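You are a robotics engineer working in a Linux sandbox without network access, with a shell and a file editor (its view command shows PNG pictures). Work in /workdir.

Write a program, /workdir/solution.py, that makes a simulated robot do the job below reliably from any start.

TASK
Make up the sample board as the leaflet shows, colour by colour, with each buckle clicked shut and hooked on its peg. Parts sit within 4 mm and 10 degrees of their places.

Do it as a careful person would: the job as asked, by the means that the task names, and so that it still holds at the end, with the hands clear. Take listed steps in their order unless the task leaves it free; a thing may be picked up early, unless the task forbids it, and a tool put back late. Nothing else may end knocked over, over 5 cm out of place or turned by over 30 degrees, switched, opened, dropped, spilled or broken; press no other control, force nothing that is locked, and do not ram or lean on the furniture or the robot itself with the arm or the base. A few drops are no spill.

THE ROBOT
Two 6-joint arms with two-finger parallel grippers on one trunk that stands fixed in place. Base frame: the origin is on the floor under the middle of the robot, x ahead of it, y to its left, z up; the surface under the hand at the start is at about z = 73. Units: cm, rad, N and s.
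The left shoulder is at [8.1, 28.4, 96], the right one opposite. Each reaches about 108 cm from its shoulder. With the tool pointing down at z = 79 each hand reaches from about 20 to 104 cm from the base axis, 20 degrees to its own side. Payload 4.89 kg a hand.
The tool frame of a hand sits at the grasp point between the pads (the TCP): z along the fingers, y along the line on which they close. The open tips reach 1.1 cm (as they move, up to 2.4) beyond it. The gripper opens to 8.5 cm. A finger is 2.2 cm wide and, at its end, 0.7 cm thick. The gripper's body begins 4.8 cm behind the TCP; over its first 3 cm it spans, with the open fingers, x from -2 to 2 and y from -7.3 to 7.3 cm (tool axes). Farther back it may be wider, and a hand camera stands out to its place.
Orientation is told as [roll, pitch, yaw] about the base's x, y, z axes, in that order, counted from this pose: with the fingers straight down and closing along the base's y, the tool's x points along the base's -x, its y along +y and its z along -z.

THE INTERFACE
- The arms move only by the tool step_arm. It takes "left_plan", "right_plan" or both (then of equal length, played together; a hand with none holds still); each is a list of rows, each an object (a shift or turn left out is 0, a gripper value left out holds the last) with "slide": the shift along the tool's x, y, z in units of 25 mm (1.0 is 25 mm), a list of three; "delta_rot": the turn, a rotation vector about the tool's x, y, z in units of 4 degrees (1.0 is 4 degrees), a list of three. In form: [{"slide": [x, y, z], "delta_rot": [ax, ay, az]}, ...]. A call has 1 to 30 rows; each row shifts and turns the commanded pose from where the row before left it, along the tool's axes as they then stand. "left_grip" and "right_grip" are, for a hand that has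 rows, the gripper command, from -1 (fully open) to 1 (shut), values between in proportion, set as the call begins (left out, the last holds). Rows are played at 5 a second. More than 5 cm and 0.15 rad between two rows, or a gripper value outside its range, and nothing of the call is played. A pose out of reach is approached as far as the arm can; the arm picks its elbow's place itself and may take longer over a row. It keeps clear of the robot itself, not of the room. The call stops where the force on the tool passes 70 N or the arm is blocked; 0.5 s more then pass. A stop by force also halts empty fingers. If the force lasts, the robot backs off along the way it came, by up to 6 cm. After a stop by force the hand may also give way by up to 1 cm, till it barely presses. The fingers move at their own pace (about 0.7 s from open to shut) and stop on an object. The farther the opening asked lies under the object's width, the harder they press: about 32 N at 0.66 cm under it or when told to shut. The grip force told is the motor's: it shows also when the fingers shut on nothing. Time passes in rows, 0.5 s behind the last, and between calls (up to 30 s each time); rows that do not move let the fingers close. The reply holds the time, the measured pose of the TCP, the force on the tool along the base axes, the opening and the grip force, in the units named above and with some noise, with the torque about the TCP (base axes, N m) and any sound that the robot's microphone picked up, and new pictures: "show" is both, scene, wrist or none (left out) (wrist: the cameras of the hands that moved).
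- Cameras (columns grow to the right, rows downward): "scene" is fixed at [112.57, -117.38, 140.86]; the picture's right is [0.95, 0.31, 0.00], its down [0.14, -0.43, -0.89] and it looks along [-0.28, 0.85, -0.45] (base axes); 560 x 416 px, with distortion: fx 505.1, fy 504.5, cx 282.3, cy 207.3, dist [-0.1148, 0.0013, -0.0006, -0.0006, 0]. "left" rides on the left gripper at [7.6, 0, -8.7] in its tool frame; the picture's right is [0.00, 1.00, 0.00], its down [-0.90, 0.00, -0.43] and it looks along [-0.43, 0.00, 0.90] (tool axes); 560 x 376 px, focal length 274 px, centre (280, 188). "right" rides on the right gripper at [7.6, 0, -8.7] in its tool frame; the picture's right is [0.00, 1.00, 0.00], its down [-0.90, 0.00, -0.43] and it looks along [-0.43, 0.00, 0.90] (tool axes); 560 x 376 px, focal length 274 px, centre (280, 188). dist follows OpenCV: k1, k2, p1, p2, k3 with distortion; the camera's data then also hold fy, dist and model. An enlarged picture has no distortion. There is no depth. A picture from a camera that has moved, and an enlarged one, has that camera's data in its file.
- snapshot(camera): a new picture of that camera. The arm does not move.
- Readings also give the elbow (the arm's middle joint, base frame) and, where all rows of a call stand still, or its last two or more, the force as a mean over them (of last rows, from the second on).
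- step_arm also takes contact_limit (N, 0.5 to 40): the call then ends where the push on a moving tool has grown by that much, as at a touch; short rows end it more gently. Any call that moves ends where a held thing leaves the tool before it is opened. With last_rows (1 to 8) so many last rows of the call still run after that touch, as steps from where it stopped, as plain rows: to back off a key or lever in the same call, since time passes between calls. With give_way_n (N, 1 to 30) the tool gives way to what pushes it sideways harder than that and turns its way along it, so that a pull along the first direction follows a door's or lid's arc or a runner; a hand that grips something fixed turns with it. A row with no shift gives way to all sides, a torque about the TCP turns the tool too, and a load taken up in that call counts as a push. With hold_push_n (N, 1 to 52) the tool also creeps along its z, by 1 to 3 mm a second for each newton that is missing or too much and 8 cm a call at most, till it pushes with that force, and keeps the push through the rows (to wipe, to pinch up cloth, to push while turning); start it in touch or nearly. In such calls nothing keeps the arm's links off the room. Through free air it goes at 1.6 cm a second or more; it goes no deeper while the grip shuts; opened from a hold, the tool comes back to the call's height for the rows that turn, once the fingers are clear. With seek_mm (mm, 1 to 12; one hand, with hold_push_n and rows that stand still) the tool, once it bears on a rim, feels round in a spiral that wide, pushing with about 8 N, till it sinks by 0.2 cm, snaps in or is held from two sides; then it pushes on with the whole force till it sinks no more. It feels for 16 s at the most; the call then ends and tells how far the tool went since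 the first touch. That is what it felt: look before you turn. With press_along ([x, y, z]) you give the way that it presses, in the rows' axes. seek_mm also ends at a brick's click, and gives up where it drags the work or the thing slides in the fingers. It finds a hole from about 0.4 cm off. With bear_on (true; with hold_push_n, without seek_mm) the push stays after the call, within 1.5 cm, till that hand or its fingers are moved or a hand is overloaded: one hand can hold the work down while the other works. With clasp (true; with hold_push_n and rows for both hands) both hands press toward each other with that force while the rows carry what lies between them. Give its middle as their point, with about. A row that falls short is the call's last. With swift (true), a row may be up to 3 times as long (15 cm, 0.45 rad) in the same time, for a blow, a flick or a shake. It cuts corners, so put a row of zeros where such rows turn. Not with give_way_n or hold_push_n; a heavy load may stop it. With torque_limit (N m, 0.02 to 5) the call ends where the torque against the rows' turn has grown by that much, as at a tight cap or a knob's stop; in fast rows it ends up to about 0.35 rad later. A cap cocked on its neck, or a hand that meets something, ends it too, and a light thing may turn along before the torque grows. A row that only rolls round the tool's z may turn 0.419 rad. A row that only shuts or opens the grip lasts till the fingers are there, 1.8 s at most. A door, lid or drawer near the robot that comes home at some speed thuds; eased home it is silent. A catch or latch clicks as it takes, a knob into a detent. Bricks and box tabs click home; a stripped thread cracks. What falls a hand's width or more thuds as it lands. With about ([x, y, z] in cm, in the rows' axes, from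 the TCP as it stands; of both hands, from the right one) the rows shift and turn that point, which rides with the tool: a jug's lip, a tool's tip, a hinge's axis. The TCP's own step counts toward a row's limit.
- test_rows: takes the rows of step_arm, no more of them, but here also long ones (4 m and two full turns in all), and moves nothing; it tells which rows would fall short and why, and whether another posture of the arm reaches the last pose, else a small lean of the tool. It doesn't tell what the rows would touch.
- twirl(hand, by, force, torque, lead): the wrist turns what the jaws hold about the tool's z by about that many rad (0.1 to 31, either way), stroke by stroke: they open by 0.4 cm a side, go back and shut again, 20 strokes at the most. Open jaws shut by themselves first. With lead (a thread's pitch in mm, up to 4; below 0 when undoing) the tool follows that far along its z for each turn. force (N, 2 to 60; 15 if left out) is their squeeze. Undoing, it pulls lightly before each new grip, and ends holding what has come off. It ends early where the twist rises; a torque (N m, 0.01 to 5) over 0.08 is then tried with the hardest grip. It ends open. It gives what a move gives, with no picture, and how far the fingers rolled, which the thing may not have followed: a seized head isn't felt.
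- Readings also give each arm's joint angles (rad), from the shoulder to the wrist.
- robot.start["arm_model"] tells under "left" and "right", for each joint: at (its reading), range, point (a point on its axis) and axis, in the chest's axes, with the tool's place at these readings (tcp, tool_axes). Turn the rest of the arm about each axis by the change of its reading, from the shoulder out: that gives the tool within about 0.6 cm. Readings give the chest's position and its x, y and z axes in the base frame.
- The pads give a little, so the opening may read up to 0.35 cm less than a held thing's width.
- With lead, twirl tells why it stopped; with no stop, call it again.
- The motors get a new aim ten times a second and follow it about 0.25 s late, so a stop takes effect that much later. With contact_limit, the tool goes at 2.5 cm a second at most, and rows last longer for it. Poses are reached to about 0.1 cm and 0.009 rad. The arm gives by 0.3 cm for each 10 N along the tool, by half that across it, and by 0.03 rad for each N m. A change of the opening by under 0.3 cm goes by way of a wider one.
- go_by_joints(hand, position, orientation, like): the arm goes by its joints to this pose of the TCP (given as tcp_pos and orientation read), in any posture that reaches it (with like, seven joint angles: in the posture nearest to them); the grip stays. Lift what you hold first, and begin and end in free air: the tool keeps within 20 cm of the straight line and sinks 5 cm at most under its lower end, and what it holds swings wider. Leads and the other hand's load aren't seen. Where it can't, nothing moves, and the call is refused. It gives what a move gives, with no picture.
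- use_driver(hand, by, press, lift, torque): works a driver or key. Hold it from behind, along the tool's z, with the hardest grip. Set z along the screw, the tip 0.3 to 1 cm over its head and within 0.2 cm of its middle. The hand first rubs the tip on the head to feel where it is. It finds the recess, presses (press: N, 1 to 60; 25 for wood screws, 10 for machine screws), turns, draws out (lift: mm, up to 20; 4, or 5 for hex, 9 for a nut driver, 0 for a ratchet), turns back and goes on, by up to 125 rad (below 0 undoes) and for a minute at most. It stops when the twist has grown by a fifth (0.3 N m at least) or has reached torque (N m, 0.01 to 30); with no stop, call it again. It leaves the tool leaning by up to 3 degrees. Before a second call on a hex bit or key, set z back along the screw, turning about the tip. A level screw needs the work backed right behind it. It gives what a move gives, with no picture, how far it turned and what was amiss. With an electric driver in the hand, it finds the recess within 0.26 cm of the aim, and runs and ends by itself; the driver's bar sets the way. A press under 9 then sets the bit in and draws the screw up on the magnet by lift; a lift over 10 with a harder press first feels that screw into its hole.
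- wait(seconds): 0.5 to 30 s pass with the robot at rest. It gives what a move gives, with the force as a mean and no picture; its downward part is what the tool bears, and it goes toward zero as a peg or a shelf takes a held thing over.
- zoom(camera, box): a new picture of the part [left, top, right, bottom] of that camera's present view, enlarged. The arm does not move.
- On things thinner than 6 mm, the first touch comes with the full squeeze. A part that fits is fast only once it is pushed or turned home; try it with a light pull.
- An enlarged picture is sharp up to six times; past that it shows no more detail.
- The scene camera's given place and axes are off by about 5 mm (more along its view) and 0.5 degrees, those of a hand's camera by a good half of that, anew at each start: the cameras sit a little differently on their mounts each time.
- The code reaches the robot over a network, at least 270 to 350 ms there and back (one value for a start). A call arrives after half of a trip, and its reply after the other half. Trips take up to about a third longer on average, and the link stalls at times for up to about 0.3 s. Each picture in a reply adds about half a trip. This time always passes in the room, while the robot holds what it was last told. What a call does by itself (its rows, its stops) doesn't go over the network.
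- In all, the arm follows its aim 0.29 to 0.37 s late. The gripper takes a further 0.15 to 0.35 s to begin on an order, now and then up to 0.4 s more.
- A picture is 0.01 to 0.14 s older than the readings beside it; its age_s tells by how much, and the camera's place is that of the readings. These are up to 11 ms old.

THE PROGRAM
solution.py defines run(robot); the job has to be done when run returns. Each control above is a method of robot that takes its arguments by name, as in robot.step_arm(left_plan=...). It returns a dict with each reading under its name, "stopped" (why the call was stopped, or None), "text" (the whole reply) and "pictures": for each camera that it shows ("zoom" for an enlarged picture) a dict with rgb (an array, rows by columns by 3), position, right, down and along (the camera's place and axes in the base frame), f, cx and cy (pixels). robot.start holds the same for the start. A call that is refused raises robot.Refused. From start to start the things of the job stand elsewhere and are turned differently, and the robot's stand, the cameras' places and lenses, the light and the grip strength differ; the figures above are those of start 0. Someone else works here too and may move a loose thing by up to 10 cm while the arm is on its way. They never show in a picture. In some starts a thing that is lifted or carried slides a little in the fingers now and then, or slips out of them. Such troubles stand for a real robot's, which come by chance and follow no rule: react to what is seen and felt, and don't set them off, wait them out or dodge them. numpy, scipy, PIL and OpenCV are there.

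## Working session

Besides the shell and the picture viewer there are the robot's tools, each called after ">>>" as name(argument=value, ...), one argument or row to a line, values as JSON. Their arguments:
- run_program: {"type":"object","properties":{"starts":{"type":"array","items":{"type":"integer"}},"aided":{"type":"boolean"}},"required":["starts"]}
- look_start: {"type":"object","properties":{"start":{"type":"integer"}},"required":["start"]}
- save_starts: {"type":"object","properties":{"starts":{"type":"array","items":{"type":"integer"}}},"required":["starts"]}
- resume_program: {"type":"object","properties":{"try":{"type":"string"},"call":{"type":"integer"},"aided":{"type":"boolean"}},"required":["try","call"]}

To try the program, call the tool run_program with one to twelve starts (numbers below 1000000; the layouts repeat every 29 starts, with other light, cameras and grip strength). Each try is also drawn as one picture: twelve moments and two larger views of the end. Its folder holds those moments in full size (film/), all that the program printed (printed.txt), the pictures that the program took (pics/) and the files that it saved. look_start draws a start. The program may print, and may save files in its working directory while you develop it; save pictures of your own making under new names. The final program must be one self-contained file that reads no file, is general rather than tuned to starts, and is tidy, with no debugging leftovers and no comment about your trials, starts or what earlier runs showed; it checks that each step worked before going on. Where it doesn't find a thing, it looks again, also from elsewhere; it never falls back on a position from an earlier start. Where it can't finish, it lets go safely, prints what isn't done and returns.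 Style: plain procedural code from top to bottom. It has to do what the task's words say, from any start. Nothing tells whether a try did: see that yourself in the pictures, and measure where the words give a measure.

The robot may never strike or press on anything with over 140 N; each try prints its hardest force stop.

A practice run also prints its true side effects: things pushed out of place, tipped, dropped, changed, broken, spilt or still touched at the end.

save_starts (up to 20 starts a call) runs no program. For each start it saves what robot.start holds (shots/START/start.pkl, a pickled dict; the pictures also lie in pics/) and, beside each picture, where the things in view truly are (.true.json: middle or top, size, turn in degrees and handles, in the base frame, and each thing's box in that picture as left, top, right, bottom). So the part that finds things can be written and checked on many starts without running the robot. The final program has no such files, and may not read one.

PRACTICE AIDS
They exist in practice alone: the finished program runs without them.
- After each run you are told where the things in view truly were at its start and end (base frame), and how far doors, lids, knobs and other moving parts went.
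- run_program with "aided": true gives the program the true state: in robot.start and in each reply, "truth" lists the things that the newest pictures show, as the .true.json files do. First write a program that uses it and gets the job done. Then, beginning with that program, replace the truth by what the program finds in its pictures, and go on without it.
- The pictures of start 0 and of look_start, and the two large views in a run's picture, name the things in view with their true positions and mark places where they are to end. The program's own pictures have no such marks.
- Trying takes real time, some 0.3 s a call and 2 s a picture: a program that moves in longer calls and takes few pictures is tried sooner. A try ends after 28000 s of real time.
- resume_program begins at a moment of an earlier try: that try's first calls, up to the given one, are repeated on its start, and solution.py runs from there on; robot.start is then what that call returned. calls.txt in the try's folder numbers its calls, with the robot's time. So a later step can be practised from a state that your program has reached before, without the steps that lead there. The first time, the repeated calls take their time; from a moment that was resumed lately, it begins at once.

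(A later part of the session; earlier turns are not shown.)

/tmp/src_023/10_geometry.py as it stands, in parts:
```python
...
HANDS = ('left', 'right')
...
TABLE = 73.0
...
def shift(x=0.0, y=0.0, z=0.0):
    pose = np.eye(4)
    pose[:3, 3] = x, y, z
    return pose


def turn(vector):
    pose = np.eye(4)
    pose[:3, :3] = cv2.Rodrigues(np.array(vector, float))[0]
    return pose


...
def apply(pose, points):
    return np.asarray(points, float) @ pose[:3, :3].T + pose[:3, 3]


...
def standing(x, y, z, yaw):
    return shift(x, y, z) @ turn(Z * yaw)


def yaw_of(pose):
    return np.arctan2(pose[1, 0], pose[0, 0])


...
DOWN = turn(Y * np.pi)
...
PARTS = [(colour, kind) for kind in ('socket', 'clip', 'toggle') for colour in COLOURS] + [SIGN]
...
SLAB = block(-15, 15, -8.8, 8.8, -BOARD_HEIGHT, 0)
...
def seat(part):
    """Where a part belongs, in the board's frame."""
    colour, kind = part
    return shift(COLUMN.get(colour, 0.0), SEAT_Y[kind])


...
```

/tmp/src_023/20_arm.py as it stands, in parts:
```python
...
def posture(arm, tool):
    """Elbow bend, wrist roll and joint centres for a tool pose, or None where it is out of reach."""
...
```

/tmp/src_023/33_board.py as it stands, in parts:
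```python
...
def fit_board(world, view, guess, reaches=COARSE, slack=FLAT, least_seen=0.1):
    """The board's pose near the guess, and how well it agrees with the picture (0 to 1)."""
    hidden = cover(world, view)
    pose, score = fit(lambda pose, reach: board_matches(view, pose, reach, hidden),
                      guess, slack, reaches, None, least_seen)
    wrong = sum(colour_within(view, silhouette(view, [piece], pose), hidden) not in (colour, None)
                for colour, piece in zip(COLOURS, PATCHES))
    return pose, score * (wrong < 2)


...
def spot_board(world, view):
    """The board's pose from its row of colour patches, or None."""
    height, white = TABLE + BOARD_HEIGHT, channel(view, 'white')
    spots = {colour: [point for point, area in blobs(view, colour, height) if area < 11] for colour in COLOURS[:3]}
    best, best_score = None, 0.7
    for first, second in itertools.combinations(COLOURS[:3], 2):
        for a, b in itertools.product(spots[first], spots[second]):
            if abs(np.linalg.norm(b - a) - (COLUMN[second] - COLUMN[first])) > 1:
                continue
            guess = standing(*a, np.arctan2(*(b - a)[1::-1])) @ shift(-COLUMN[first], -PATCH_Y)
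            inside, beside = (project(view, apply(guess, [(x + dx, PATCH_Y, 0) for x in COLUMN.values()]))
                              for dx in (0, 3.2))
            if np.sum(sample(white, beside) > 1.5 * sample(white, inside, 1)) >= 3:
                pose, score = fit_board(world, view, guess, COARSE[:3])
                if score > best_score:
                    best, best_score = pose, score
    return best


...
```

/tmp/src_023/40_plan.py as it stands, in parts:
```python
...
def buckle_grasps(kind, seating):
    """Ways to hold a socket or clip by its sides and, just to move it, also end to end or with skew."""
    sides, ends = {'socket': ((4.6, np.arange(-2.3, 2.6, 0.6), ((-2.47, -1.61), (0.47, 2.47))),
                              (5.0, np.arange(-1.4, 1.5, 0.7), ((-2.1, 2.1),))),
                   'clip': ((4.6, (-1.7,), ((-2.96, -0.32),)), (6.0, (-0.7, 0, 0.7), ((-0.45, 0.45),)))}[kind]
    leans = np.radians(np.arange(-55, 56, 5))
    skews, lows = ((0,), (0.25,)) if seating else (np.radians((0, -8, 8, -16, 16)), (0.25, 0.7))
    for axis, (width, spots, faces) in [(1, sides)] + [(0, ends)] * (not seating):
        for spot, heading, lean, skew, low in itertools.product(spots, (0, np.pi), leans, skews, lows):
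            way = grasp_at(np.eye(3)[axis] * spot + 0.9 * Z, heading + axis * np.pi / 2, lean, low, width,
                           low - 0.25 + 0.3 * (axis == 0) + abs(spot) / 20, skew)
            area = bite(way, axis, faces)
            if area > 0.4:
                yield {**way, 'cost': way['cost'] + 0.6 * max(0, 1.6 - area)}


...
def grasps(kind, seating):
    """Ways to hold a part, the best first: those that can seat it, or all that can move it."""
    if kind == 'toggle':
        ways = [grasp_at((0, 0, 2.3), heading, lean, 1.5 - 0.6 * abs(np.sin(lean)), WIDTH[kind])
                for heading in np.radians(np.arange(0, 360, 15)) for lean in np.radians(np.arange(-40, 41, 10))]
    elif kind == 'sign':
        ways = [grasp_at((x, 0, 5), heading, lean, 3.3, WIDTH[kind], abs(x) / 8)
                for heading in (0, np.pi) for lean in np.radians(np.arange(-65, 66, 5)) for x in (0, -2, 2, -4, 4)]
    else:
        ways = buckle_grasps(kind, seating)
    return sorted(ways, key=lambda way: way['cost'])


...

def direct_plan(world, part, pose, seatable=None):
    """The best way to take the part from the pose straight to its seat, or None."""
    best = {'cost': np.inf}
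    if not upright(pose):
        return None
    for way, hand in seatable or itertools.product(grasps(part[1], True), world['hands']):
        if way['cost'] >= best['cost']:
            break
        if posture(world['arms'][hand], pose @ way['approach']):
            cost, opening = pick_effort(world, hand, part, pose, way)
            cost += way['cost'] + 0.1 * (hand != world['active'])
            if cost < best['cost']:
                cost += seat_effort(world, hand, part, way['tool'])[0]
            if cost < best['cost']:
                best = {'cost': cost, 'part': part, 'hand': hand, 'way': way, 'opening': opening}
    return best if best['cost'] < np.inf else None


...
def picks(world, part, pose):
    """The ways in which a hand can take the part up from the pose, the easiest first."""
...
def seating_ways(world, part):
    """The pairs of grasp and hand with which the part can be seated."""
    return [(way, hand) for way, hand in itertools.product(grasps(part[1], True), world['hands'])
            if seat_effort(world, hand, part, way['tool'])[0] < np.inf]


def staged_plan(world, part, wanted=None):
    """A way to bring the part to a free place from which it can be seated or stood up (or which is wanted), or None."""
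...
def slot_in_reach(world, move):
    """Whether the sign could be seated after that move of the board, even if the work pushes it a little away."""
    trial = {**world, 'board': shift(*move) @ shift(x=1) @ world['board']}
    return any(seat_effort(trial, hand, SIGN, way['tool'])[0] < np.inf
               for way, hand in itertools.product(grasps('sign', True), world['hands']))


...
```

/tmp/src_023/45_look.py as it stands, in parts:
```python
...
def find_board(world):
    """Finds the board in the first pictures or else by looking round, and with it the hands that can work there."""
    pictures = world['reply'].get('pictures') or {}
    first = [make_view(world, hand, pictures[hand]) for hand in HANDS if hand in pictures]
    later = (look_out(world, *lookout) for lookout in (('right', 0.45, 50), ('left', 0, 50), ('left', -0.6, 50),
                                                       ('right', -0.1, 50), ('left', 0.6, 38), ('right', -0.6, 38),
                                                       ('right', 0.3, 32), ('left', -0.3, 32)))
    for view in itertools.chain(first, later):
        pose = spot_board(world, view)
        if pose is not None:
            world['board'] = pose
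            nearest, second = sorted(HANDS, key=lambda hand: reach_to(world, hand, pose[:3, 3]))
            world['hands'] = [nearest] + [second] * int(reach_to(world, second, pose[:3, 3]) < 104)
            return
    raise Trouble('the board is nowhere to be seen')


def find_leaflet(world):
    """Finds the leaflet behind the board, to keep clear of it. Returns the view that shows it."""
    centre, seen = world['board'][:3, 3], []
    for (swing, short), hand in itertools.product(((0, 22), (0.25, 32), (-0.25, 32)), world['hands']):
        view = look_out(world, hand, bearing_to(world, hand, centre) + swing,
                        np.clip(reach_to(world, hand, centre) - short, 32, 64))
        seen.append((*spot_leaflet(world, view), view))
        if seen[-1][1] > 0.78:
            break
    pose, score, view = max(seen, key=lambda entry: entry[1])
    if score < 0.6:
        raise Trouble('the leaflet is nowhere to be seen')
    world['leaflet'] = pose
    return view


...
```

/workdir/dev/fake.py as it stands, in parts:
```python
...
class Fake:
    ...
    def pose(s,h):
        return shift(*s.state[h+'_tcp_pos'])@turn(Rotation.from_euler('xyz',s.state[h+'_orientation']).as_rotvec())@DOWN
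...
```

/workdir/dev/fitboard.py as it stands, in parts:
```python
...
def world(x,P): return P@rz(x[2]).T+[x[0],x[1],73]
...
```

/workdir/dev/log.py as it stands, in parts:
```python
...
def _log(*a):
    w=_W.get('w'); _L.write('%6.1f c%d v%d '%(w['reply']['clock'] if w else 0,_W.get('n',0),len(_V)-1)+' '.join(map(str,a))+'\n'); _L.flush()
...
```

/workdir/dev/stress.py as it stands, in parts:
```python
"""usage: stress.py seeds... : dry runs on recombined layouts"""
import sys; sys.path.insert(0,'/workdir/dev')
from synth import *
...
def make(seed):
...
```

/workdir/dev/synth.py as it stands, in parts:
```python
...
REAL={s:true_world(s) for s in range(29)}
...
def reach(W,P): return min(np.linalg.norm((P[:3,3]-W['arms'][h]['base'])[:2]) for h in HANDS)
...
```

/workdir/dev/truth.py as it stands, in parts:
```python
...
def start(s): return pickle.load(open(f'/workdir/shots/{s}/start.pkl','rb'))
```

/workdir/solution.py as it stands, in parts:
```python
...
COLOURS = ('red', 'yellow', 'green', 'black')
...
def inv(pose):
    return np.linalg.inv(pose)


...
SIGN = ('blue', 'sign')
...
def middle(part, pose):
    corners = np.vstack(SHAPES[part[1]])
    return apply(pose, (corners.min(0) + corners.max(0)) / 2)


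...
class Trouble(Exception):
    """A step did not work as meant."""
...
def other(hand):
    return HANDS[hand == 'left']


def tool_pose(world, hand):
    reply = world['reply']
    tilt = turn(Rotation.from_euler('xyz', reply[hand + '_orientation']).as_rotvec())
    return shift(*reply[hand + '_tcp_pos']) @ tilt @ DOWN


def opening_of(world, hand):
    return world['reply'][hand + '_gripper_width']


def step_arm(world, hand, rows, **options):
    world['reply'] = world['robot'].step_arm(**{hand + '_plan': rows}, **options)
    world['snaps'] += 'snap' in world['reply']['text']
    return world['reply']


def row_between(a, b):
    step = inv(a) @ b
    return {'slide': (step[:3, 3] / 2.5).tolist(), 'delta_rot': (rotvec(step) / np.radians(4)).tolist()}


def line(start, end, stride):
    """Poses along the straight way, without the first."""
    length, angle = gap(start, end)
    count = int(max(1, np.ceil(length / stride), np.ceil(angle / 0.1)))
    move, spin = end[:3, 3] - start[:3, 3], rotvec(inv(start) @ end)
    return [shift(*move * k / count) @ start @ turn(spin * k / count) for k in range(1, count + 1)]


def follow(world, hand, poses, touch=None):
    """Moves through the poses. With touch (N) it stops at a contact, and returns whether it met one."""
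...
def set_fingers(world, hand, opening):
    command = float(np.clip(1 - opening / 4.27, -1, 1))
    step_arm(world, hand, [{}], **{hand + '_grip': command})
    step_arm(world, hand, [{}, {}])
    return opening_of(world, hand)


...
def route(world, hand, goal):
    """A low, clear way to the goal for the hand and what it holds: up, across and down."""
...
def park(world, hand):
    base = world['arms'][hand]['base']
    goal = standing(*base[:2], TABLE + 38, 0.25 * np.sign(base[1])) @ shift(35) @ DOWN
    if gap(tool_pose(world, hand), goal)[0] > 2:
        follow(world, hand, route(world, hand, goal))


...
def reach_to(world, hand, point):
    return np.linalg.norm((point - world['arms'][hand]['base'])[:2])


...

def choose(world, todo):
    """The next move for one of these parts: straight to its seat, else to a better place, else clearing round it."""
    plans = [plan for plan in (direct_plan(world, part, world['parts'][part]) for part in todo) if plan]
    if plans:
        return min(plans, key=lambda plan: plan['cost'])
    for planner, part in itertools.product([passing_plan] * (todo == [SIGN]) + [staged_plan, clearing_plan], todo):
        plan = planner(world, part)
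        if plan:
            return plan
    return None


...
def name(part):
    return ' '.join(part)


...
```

View /tmp/a.png

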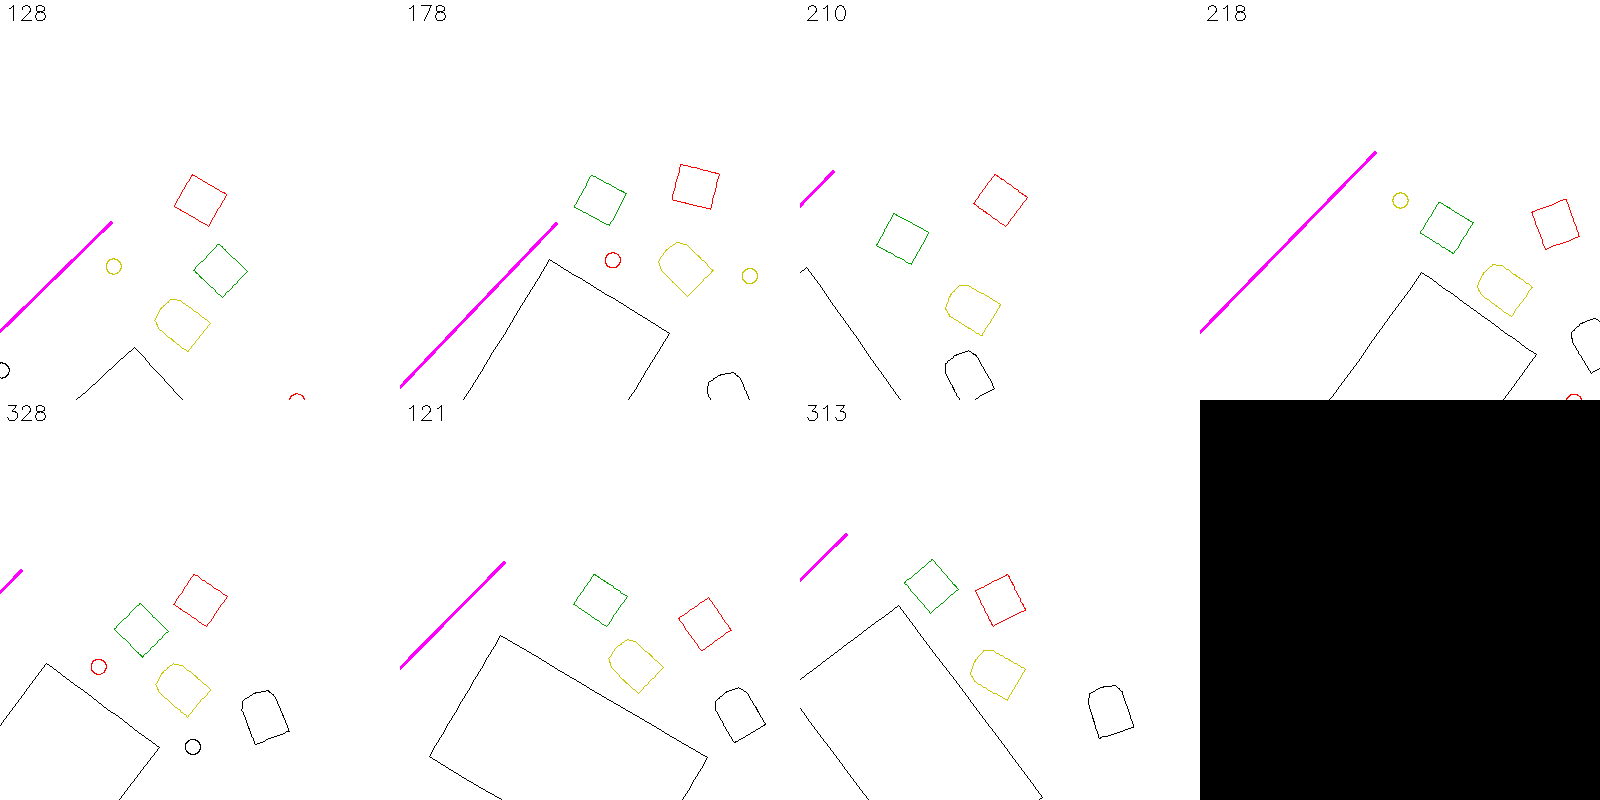

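```bash
cd /workdir && cat > /tmp/t.py <<'EOF'
import sys; sys.path.insert(0,'/workdir/dev')
from stress import *
import lib, inspect as I
s,W=make(313); W['hands']=list(HANDS); p=('red','socket')
print('seatable',len(seating_ways(W,p)),'seat reach',reach(W,W['board']@seat(p)),reach(W,W['board']),np.degrees(yaw_of(W['board'])),'slot',slot_in_reach(W,np.zeros(3)))
W2={**W,'parts':{}}; print('seatable empty',len(seating_ways(W2,p)), [len(seating_ways(W2,q)) for q in PARTS])
src=open('/workdir/src/40_plan.py').read().replace('np.arange(-55, 56, 5)','np.arange(-70, 71, 5)').replace('for lean in np.radians(np.arange(-40, 41, 10))]\n    elif','for lean in np.radians(np.arange(-60, 61, 10))]\n    elif')
exec(src,vars(lib))
for seed,p in ((128,('red','socket')),(178,('green','socket')),(210,('red','socket')),(218,('yellow','toggle')),(328,('red','socket')),(121,('green','socket'))):
    s,W=make(seed); P=W['parts'][p]; W['hands']=list(HANDS)
    pk=lib.picks({**W,'parts':{p:P}},p,P)
    print(seed,[(round(float(k['cost']),1),round(np.degrees(np.arccos(-k['way']['tool'][2,2]))),k['way']['width'],float(k['way']['spare'])) for k in pk[:5]])
EOF
OMP_NUM_THREADS=1 python3 /tmp/t.py
```

```text
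seatable 4 seat reach 96.9243041250786 86.93453209713353 -143.02407816161568 slot True
seatable empty 4 [4, 168, 254, 292, 13, 40, 54, 59, 74, 140, 180, 208, 254]
128 []
178 []
210 []
218 [(1.6, 50, 1.9, 0.0)]
328 []
121 []
```

```bash
cd /workdir && python3 - <<'EOF'
import glob, cv2, numpy as np
d='/workdir/runs/023_start309/pics/'
fs=[f for f in sorted(glob.glob(d+'*.png')) if 'scene' not in f]
sel=fs[-28:-8]
ims=[]
for f in sel:
    im=cv2.resize(cv2.imread(f),(320,215)); cv2.putText(im,f.split('/')[-1][:-4],(5,20),0,0.6,(255,0,255),2); ims.append(im)
cv2.imwrite('/tmp/a.png',np.vstack([np.hstack(ims[i:i+5]) for i in range(0,20,5)]))
EOF
grep -l DROP runs/*/log.txt; grep -h -B4 -A8 "left the tool" runs/0[12]*/log.txt | grep -v "settle\|board \[" | cut -c1-170 | head -60
```

```text
runs/017_start1/log.txt
 911.6 c471 v86 confirm blue sign [0.57] err [ 0.06  0.05 -0.  ] yaw -0 tilt 0/0
 911.6 c471 v86 PLAN ('blue sign', 'left', 'cost 0.0 lean 0', False, False) 0.0s
 921.1 c476 v87  part blue sign [0.65] moved [ 0.02 -0.08] err [ 0.08 -0.03 -0.  ] yaw 0 tilt 0/0
 928.5 c479 v87   fingers 0.39 35.9 [-0.2 -0.4  0.4]
 930.9 c481 v87   ! stopped in row 12 (left hand): the held thing left the tool; the commanded pose is now the measured one [array([ 0.5, -0.5,  0.5])]
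 934.0 c481 v87 TROUBLE follow stopped in row 12 (left hand): the held thing left the tool; the commanded pose is now the measured one
 939.4 c485 v88 scan ['blue sign']
 946.3 c488 v89 confirm blue sign [0.74] err [-0.39  0.26  0.5 ] yaw -0 tilt 0/0
 946.3 c488 v89 PLAN ('blue sign', 'left', 'cost 0.0 lean 0', False, False) 0.0s
 955.8 c493 v90  part blue sign [0.65] moved [ 0.27 -0.38] err [-0.13 -0.1   0.5 ] yaw -0 tilt 0/0
 964.6 c497 v90   fingers 0.4 35.3 [ 0.4 -0.2 -0.6]
 972.4 c503 v92  grip 0.61 0.72 slid [-0.   -0.03 -0.  ] [-0.1 -0.  -0.2] err [-0.13 -0.03  0.54] yaw 0 tilt 0/0
 977.6 c506 v92   ! stopped in row 3 (left hand): touch [array([-1. ,  0.3, -0.3])]
--
 829.3 c425 v79 SEATED black toggle [-0.   -0.01] 0.9
 843.5 c429 v80 confirm blue sign [0.81] err [ 0.01 -0.   -0.  ] yaw -0 tilt 0/0
 843.5 c429 v80 PLAN ('blue sign', 'left', 'cost 0.3 lean 20', False, False) 0.1s
 853.6 c434 v81  part blue sign [0.76] moved [-0.02  0.02] err [-0.    0.03 -0.  ] yaw -0 tilt 0/0
 863.1 c439 v81   ! stopped in row 11 (left hand): the held thing left the tool; the commanded pose is now the measured one [array([-0.6, -0.2,  1. ])]
 866.0 c439 v81 TROUBLE follow stopped in row 11 (left hand): the held thing left the tool; the commanded pose is now the measured one
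 871.2 c443 v82 scan ['blue sign err [-0.12 -0.02 -0.  ] yaw 0 tilt 0/0']
 878.1 c446 v83 confirm blue sign [0.76] err [-0.02 -0.04 -0.  ] yaw 1 tilt 0/0
 878.1 c446 v83 PLAN ('blue sign', 'left', 'cost 0.3 lean 20', False, False) 0.1s
 887.5 c451 v84  part blue sign [0.75] moved [-0.03 -0.01] err [-0.05 -0.04 -0.  ] yaw 0 tilt 0/0
 904.8 c461 v86  grip 0.51 0.73 slid [-0.5  -0.    0.39] [-0.  -6.8 -0.2] err [ 0.17 -0.2  -0.17] yaw 0 tilt 0/7
 910.2 c464 v86   ! stopped in row 10 (left hand): touch [array([ 0.1,  0.1, -0.2])]
 912.9 c464 v86   lower 0.47
--
 761.9 c354 v59 SEATED red toggle [-0.01  0.04] -0.5
 778.0 c359 v60 confirm blue sign [0.78] err [-0.05 -0.04 -0.  ] yaw 0 tilt 0/0
 778.0 c359 v60 PLAN ('blue sign', 'left', 'cost 0.2 lean 15', False) 0.0s
 788.1 c364 v61  part blue sign [0.78] moved [-0.01 -0.  ] err [-0.06 -0.04 -0.  ] yaw -0 tilt 0/0
 797.9 c369 v61   ! stopped in row 7 (left hand): the held thing left the tool; the commanded pose is now the measured one [array([-0.7,  0.3,  0.3])]
 800.2 c369 v61 TROUBLE follow stopped in row 7 (left hand): the held thing left the tool; the commanded pose is now the measured one
 805.6 c373 v62 scan ['blue sign err [-1.42 -1.81  2.8 ] yaw 1 tilt 90/0']
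 831.3 c385 v66 confirm blue sign [0.37, 0.14, 'A0.36', 0.23, 'A0.28', 0.19, 'A0.38'] LOST
 836.4 c388 v67 scan ['blue sign err [-0.04 -0.05 -0.  ] yaw 1 tilt 90/90']
 846.7 c394 v69 confirm blue sign [0.7, 0.7, 'A0.73'] err [ 0.07 -0.03 -0.01] yaw 1 tilt 90/88
 846.7 c394 v69 PLAN ('blue sign', 'left', 'cost 0.4 lean 90', False) 1.0s
 858.0 c399 v70  part blue sign [0.84] moved [ 0.1  -0.02] err [ 0.13 -0.04 -0.01] yaw 0 tilt 90/88
 900.2 c415 v70 HANDOVER to right [70.76 -2.48 86.08]
--
 763.7 c365 v59 SEATED green toggle [-0.    0.14] -0.6
 774.6 c369 v60 confirm blue sign [0.57] err [-0.08 -0.05 -0.  ] yaw 0 tilt 0/0
 774.6 c369 v60 PLAN ('blue sign', 'left', 'cost 0.1 lean 5', False) 0.0s
 784.5 c374 v61  part blue sign [0.78] moved [0.03 0.01] err [-0.04 -0.05 -0.  ] yaw 0 tilt 0/0
 793.9 c379 v61   ! stopped in row 7 (left hand): the held thing left the tool; the commanded pose is now the measured one [array([ 0.3, -0.4,  0.1])]
 796.5 c379 v61 TROUBLE follow stopped in row 7 (left hand): the held thing left the tool; the commanded pose is now the measured one
 802.5 c383 v62 scan ['blue sign err [ 0.04  0.02 -0.  ] yaw 0 tilt 0/0']
 816.0 c389 v64 confirm blue sign [0.63, 0.61, 'A0.78'] err [ 0.08 -0.06 -0.18] yaw 0 tilt 0/1
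 816.0 c389 v64 PLAN ('blue sign', 'left', 'cost 0.1 lean 5', False) 0.0s
 824.5 c394 v65  part blue sign [0.76] moved [0.   0.07] err [ 0.05  0.02 -0.18] yaw 0 tilt 0/1
 840.2 c401 v66  grip err [-0.02  0.06 -0.14] yaw 0 tilt 0/0
 844.0 c403 v66   ! stopped in row 12 (left hand): touch [array([-0.6, -0.2,  1.1])]
 847.6 c403 v66  fit_in True [-0.06  0.03 -0.19]
```

View /tmp/a.png

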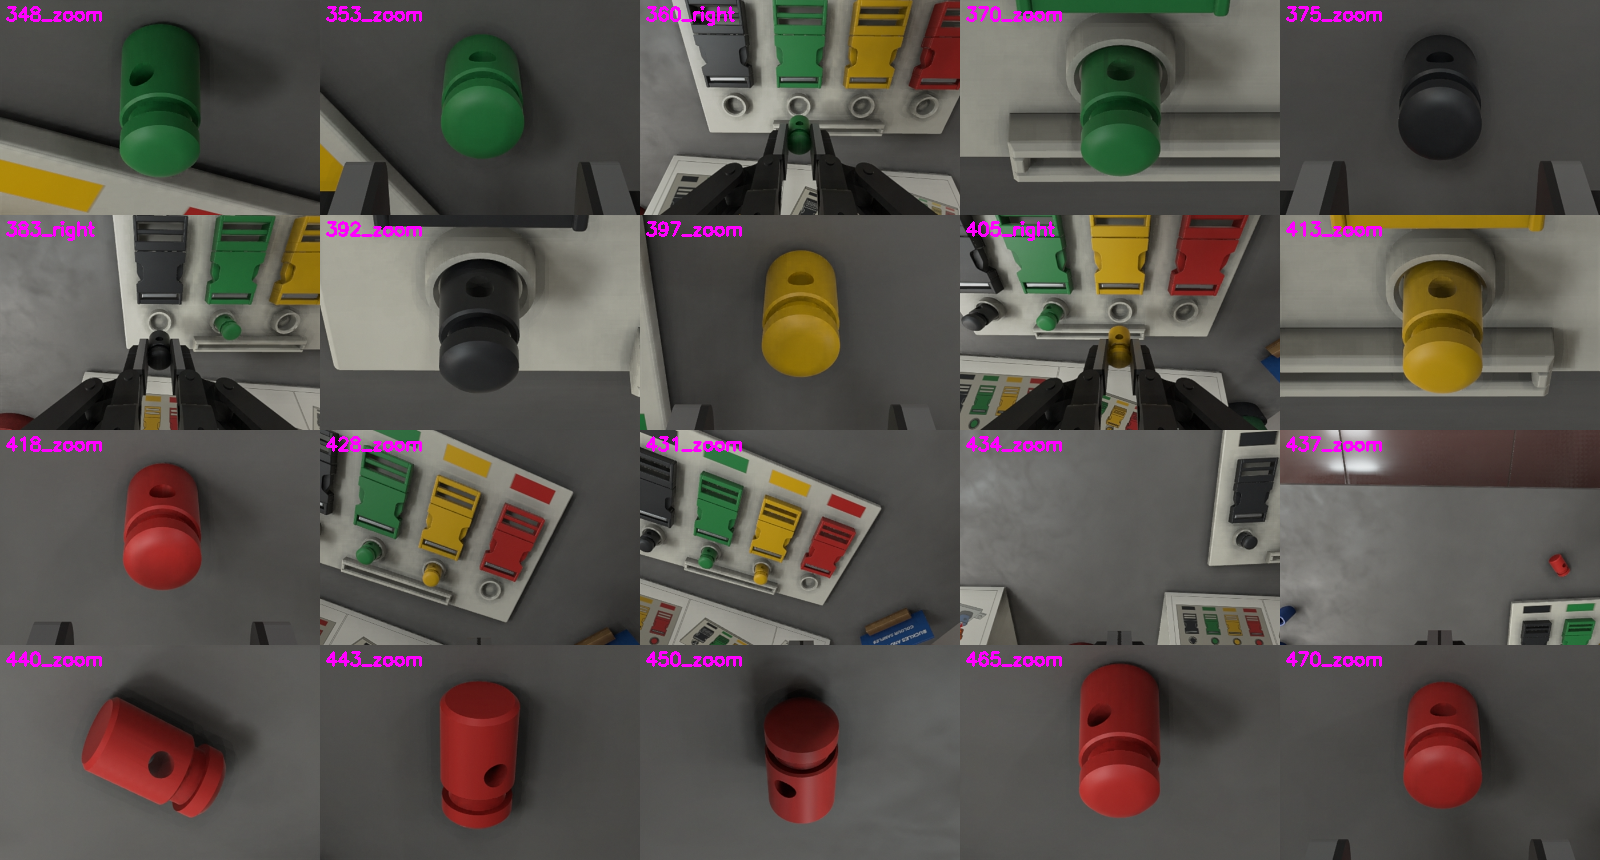

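```bash
cd /workdir && cat dev/ed.py && cat dev/build.py && python3 - <<'EOF'
import sys; sys.path.insert(0,'dev')
def sub(f,a,b):
    s=open('src/'+f).read(); assert s.count(a)==1,(f,a,s.count(a)); open('src/'+f,'w').write(s.replace(a,b))
sub('33_board.py',"best, best_score = None, 0.7","best, best_score = None, 0.55")
sub('33_board.py',"not in (colour, None)","not in (colour, 'white', None)")
sub('45_look.py',"('right', 0.3, 32), ('left', -0.3, 32)","('right', 0.3, 38), ('left', -0.3, 38)")
sub('45_look.py',"- short, 32, 64)","- short, 38, 64)")
sub('40_plan.py',"for lean in np.radians(np.arange(-40, 41, 10))]\n    elif","for lean in np.radians(np.arange(-50, 51, 10))]\n    elif")
EOF
cat > /tmp/t.py <<'EOF'
import sys; sys.path.insert(0,'/workdir/dev')
from stress import *
W=REAL[0]
for h in HANDS:
  for r in (32,34,36,38):
    print(h,r,[posture(W['arms'][h],standing(*W['arms'][h]['base'][:2],TABLE+38,b)@shift(r)@turn(-Y*.4)@DOWN) is not None for b in (-.6,0,.6)])
s,W=make(313); W['hands']=list(HANDS); p=('red','socket'); W['ground']=[pose[:2, 3] for pose in W['parts'].values()] + list(apply(W['board'], SLAB)[::2, :2])
for q in list(W['parts']):
    if q[1]=='socket' and q!=p: W['parts'][q]=W['board']@seat(q)
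ways=seating_ways(W,p); print([(h,round(np.degrees(np.arccos(-w['tool'][2,2]))),w['tool'][:3,3].round(1)) for w,h in ways])
pl=staged_plan(W,p,lambda spot:reach(W,spot)<85); print(pl and pl['spot'])
W['parts'][p]=pl['spot']; print(direct_plan(W,p,pl['spot']) is not None); pl=staged_plan(W,p); print(pl and pl['spot'])
EOF
OMP_NUM_THREADS=1 python3 /tmp/t.py
```

```text
import glob
def _path(p): return glob.glob('/workdir/src/%s*'%p)[0] if p[0].isdigit() else '/workdir/'+p
def sub(p,*pairs):
    p=_path(p); s=open(p).read()
    for a,b in zip(pairs[::2],pairs[1::2]):
        assert s.count(a)==1,(p,s.count(a),a); s=s.replace(a,b)
    open(p,'w').write(s)
def between(p,a,b,new):
    p=_path(p); s=open(p).read(); i=s.index(a); j=s.index(b,i+1) if b else len(s); open(p,'w').write(s[:i]+new+s[j:])
import sys,glob
extra=sys.argv[1:]
files=sorted(glob.glob('/workdir/src/*.py'))
if extra and extra[0]=='--nomain': files=[f for f in files if 'main' not in f]; extra=extra[1:]
open('/workdir/solution.py','w').write(''.join(open(f).read() for f in files)+''.join('\n\n'+open(f).read() for f in extra))
left 32 [False, False, False]
left 34 [False, False, False]
left 36 [True, True, True]
left 38 [True, True, True]
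right 32 [False, False, False]
right 34 [False, False, False]
right 36 [True, True, True]
right 38 [True, True, True]
[('left', 50, array([-0. , -3. ,  2.5])), ('left', 50, array([-0. , -3. ,  2.5])), ('left', 55, array([-0. , -3.2,  2.4])), ('left', 55, array([-0. , -2.6,  2.4]))]
[[ 1.     0.     0.    57.915]
 [ 0.     1.     0.     7.223]
 [ 0.     0.     1.    73.   ]
 [ 0.     0.     0.     1.   ]]
False
[[ 0.94  -0.342  0.    73.915]
 [ 0.342  0.94   0.    15.223]
 [ 0.     0.     1.    73.   ]
 [ 0.     0.     0.     1.   ]]
```

```bash
cd /workdir && python3 - <<'EOF'
import sys; sys.path.insert(0,'dev')
from ed import *
sub('40','''def choose(world, todo):
    """The next move for one of these parts: straight to its seat, else to a better place, else clearing round it."""''',
'''def nearing_plan(world, part):
    """A way to bring the part well nearer, where it can be gripped in more ways, or None."""
    def reach(pose):
        return min(reach_to(world, hand, pose[:3, 3]) for hand in world['hands'])

    return staged_plan(world, part, lambda spot: reach(spot) < reach(world['parts'][part]) - 15)


def choose(world, todo):
    """The next move for one of these parts: straight to its seat, else to a better place, else clearing round it."""''',
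'''    for planner, part in itertools.product([passing_plan] * (todo == [SIGN]) + [staged_plan, clearing_plan], todo):
''','''    planners = [passing_plan] * (todo == [SIGN]) + [staged_plan, clearing_plan, nearing_plan]
    for planner, part in itertools.product(planners, todo):
''')
EOF
OMP_NUM_THREADS=1 python3 dev/stress.py 313 218
cat > dev/drop2.py <<'EOF'
_DROPS={}
_travel=travel
def travel(world,hand,goal):
    if not _DROPS:
        rng=np.random.default_rng(int(1e3*abs(sum(world['robot'].start['left_contact_force'])+sum(world['robot'].start['left_tcp_pos'])))+SALT)
        for kind in KINDS: _DROPS[('blue' if kind=='sign' else COLOURS[rng.integers(4)],kind)]=[rng.uniform(*RANGE)]
    h=world['held'][hand]
    if h and _DROPS.get(h[0]):
        frac=_DROPS[h[0]].pop(0)
        if not world['held'][other(hand)]: park(world,other(hand))
        P=[tool_pose(world,hand)]+route(world,hand,goal); k=max(1,min(len(P)-1,int(len(P)*frac)))
        follow(world,hand,P[1:k])
        Q=[tool_pose(world,hand)]+P[k:k+2]; Q=[Q[0]]+line(Q[0],Q[-1],1.5)[:3]
        step_arm(world,hand,[row_between(a,b) for a,b in zip(Q,Q[1:])],**{hand+'_grip':float(np.clip(1-(opening_of(world,hand)+0.8)/4.27,-1,1))})
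        step_arm(world,hand,[{}]*5); set_fingers(world,hand,0); _log('DROP',name(h[0]),'%.2f'%frac,apply(inv(world['board']),middle(h[0],tool_pose(world,hand)@h[1])))
        raise Trouble('test drop')
    _travel(world,hand,goal)
EOF
cat > /tmp/cfg.py <<'EOF'
KINDS=('socket','clip','toggle','sign'); RANGE=(0.1,1.0); SALT=0
EOF
python3 dev/build.py dev/log.py /tmp/cfg.py dev/drop2.py && python3 -c "import ast;ast.parse(open('solution.py').read())"
```

```text
313 by-98 10  69s down yellow clip; down red socket; down black toggle; down red clip; no hand can take: red socket; no hand can take: red socket; Not done: red socket, red clip
218 by-171 18  12s down red socket; down green socket; down yellow clip; The board is made up.
```

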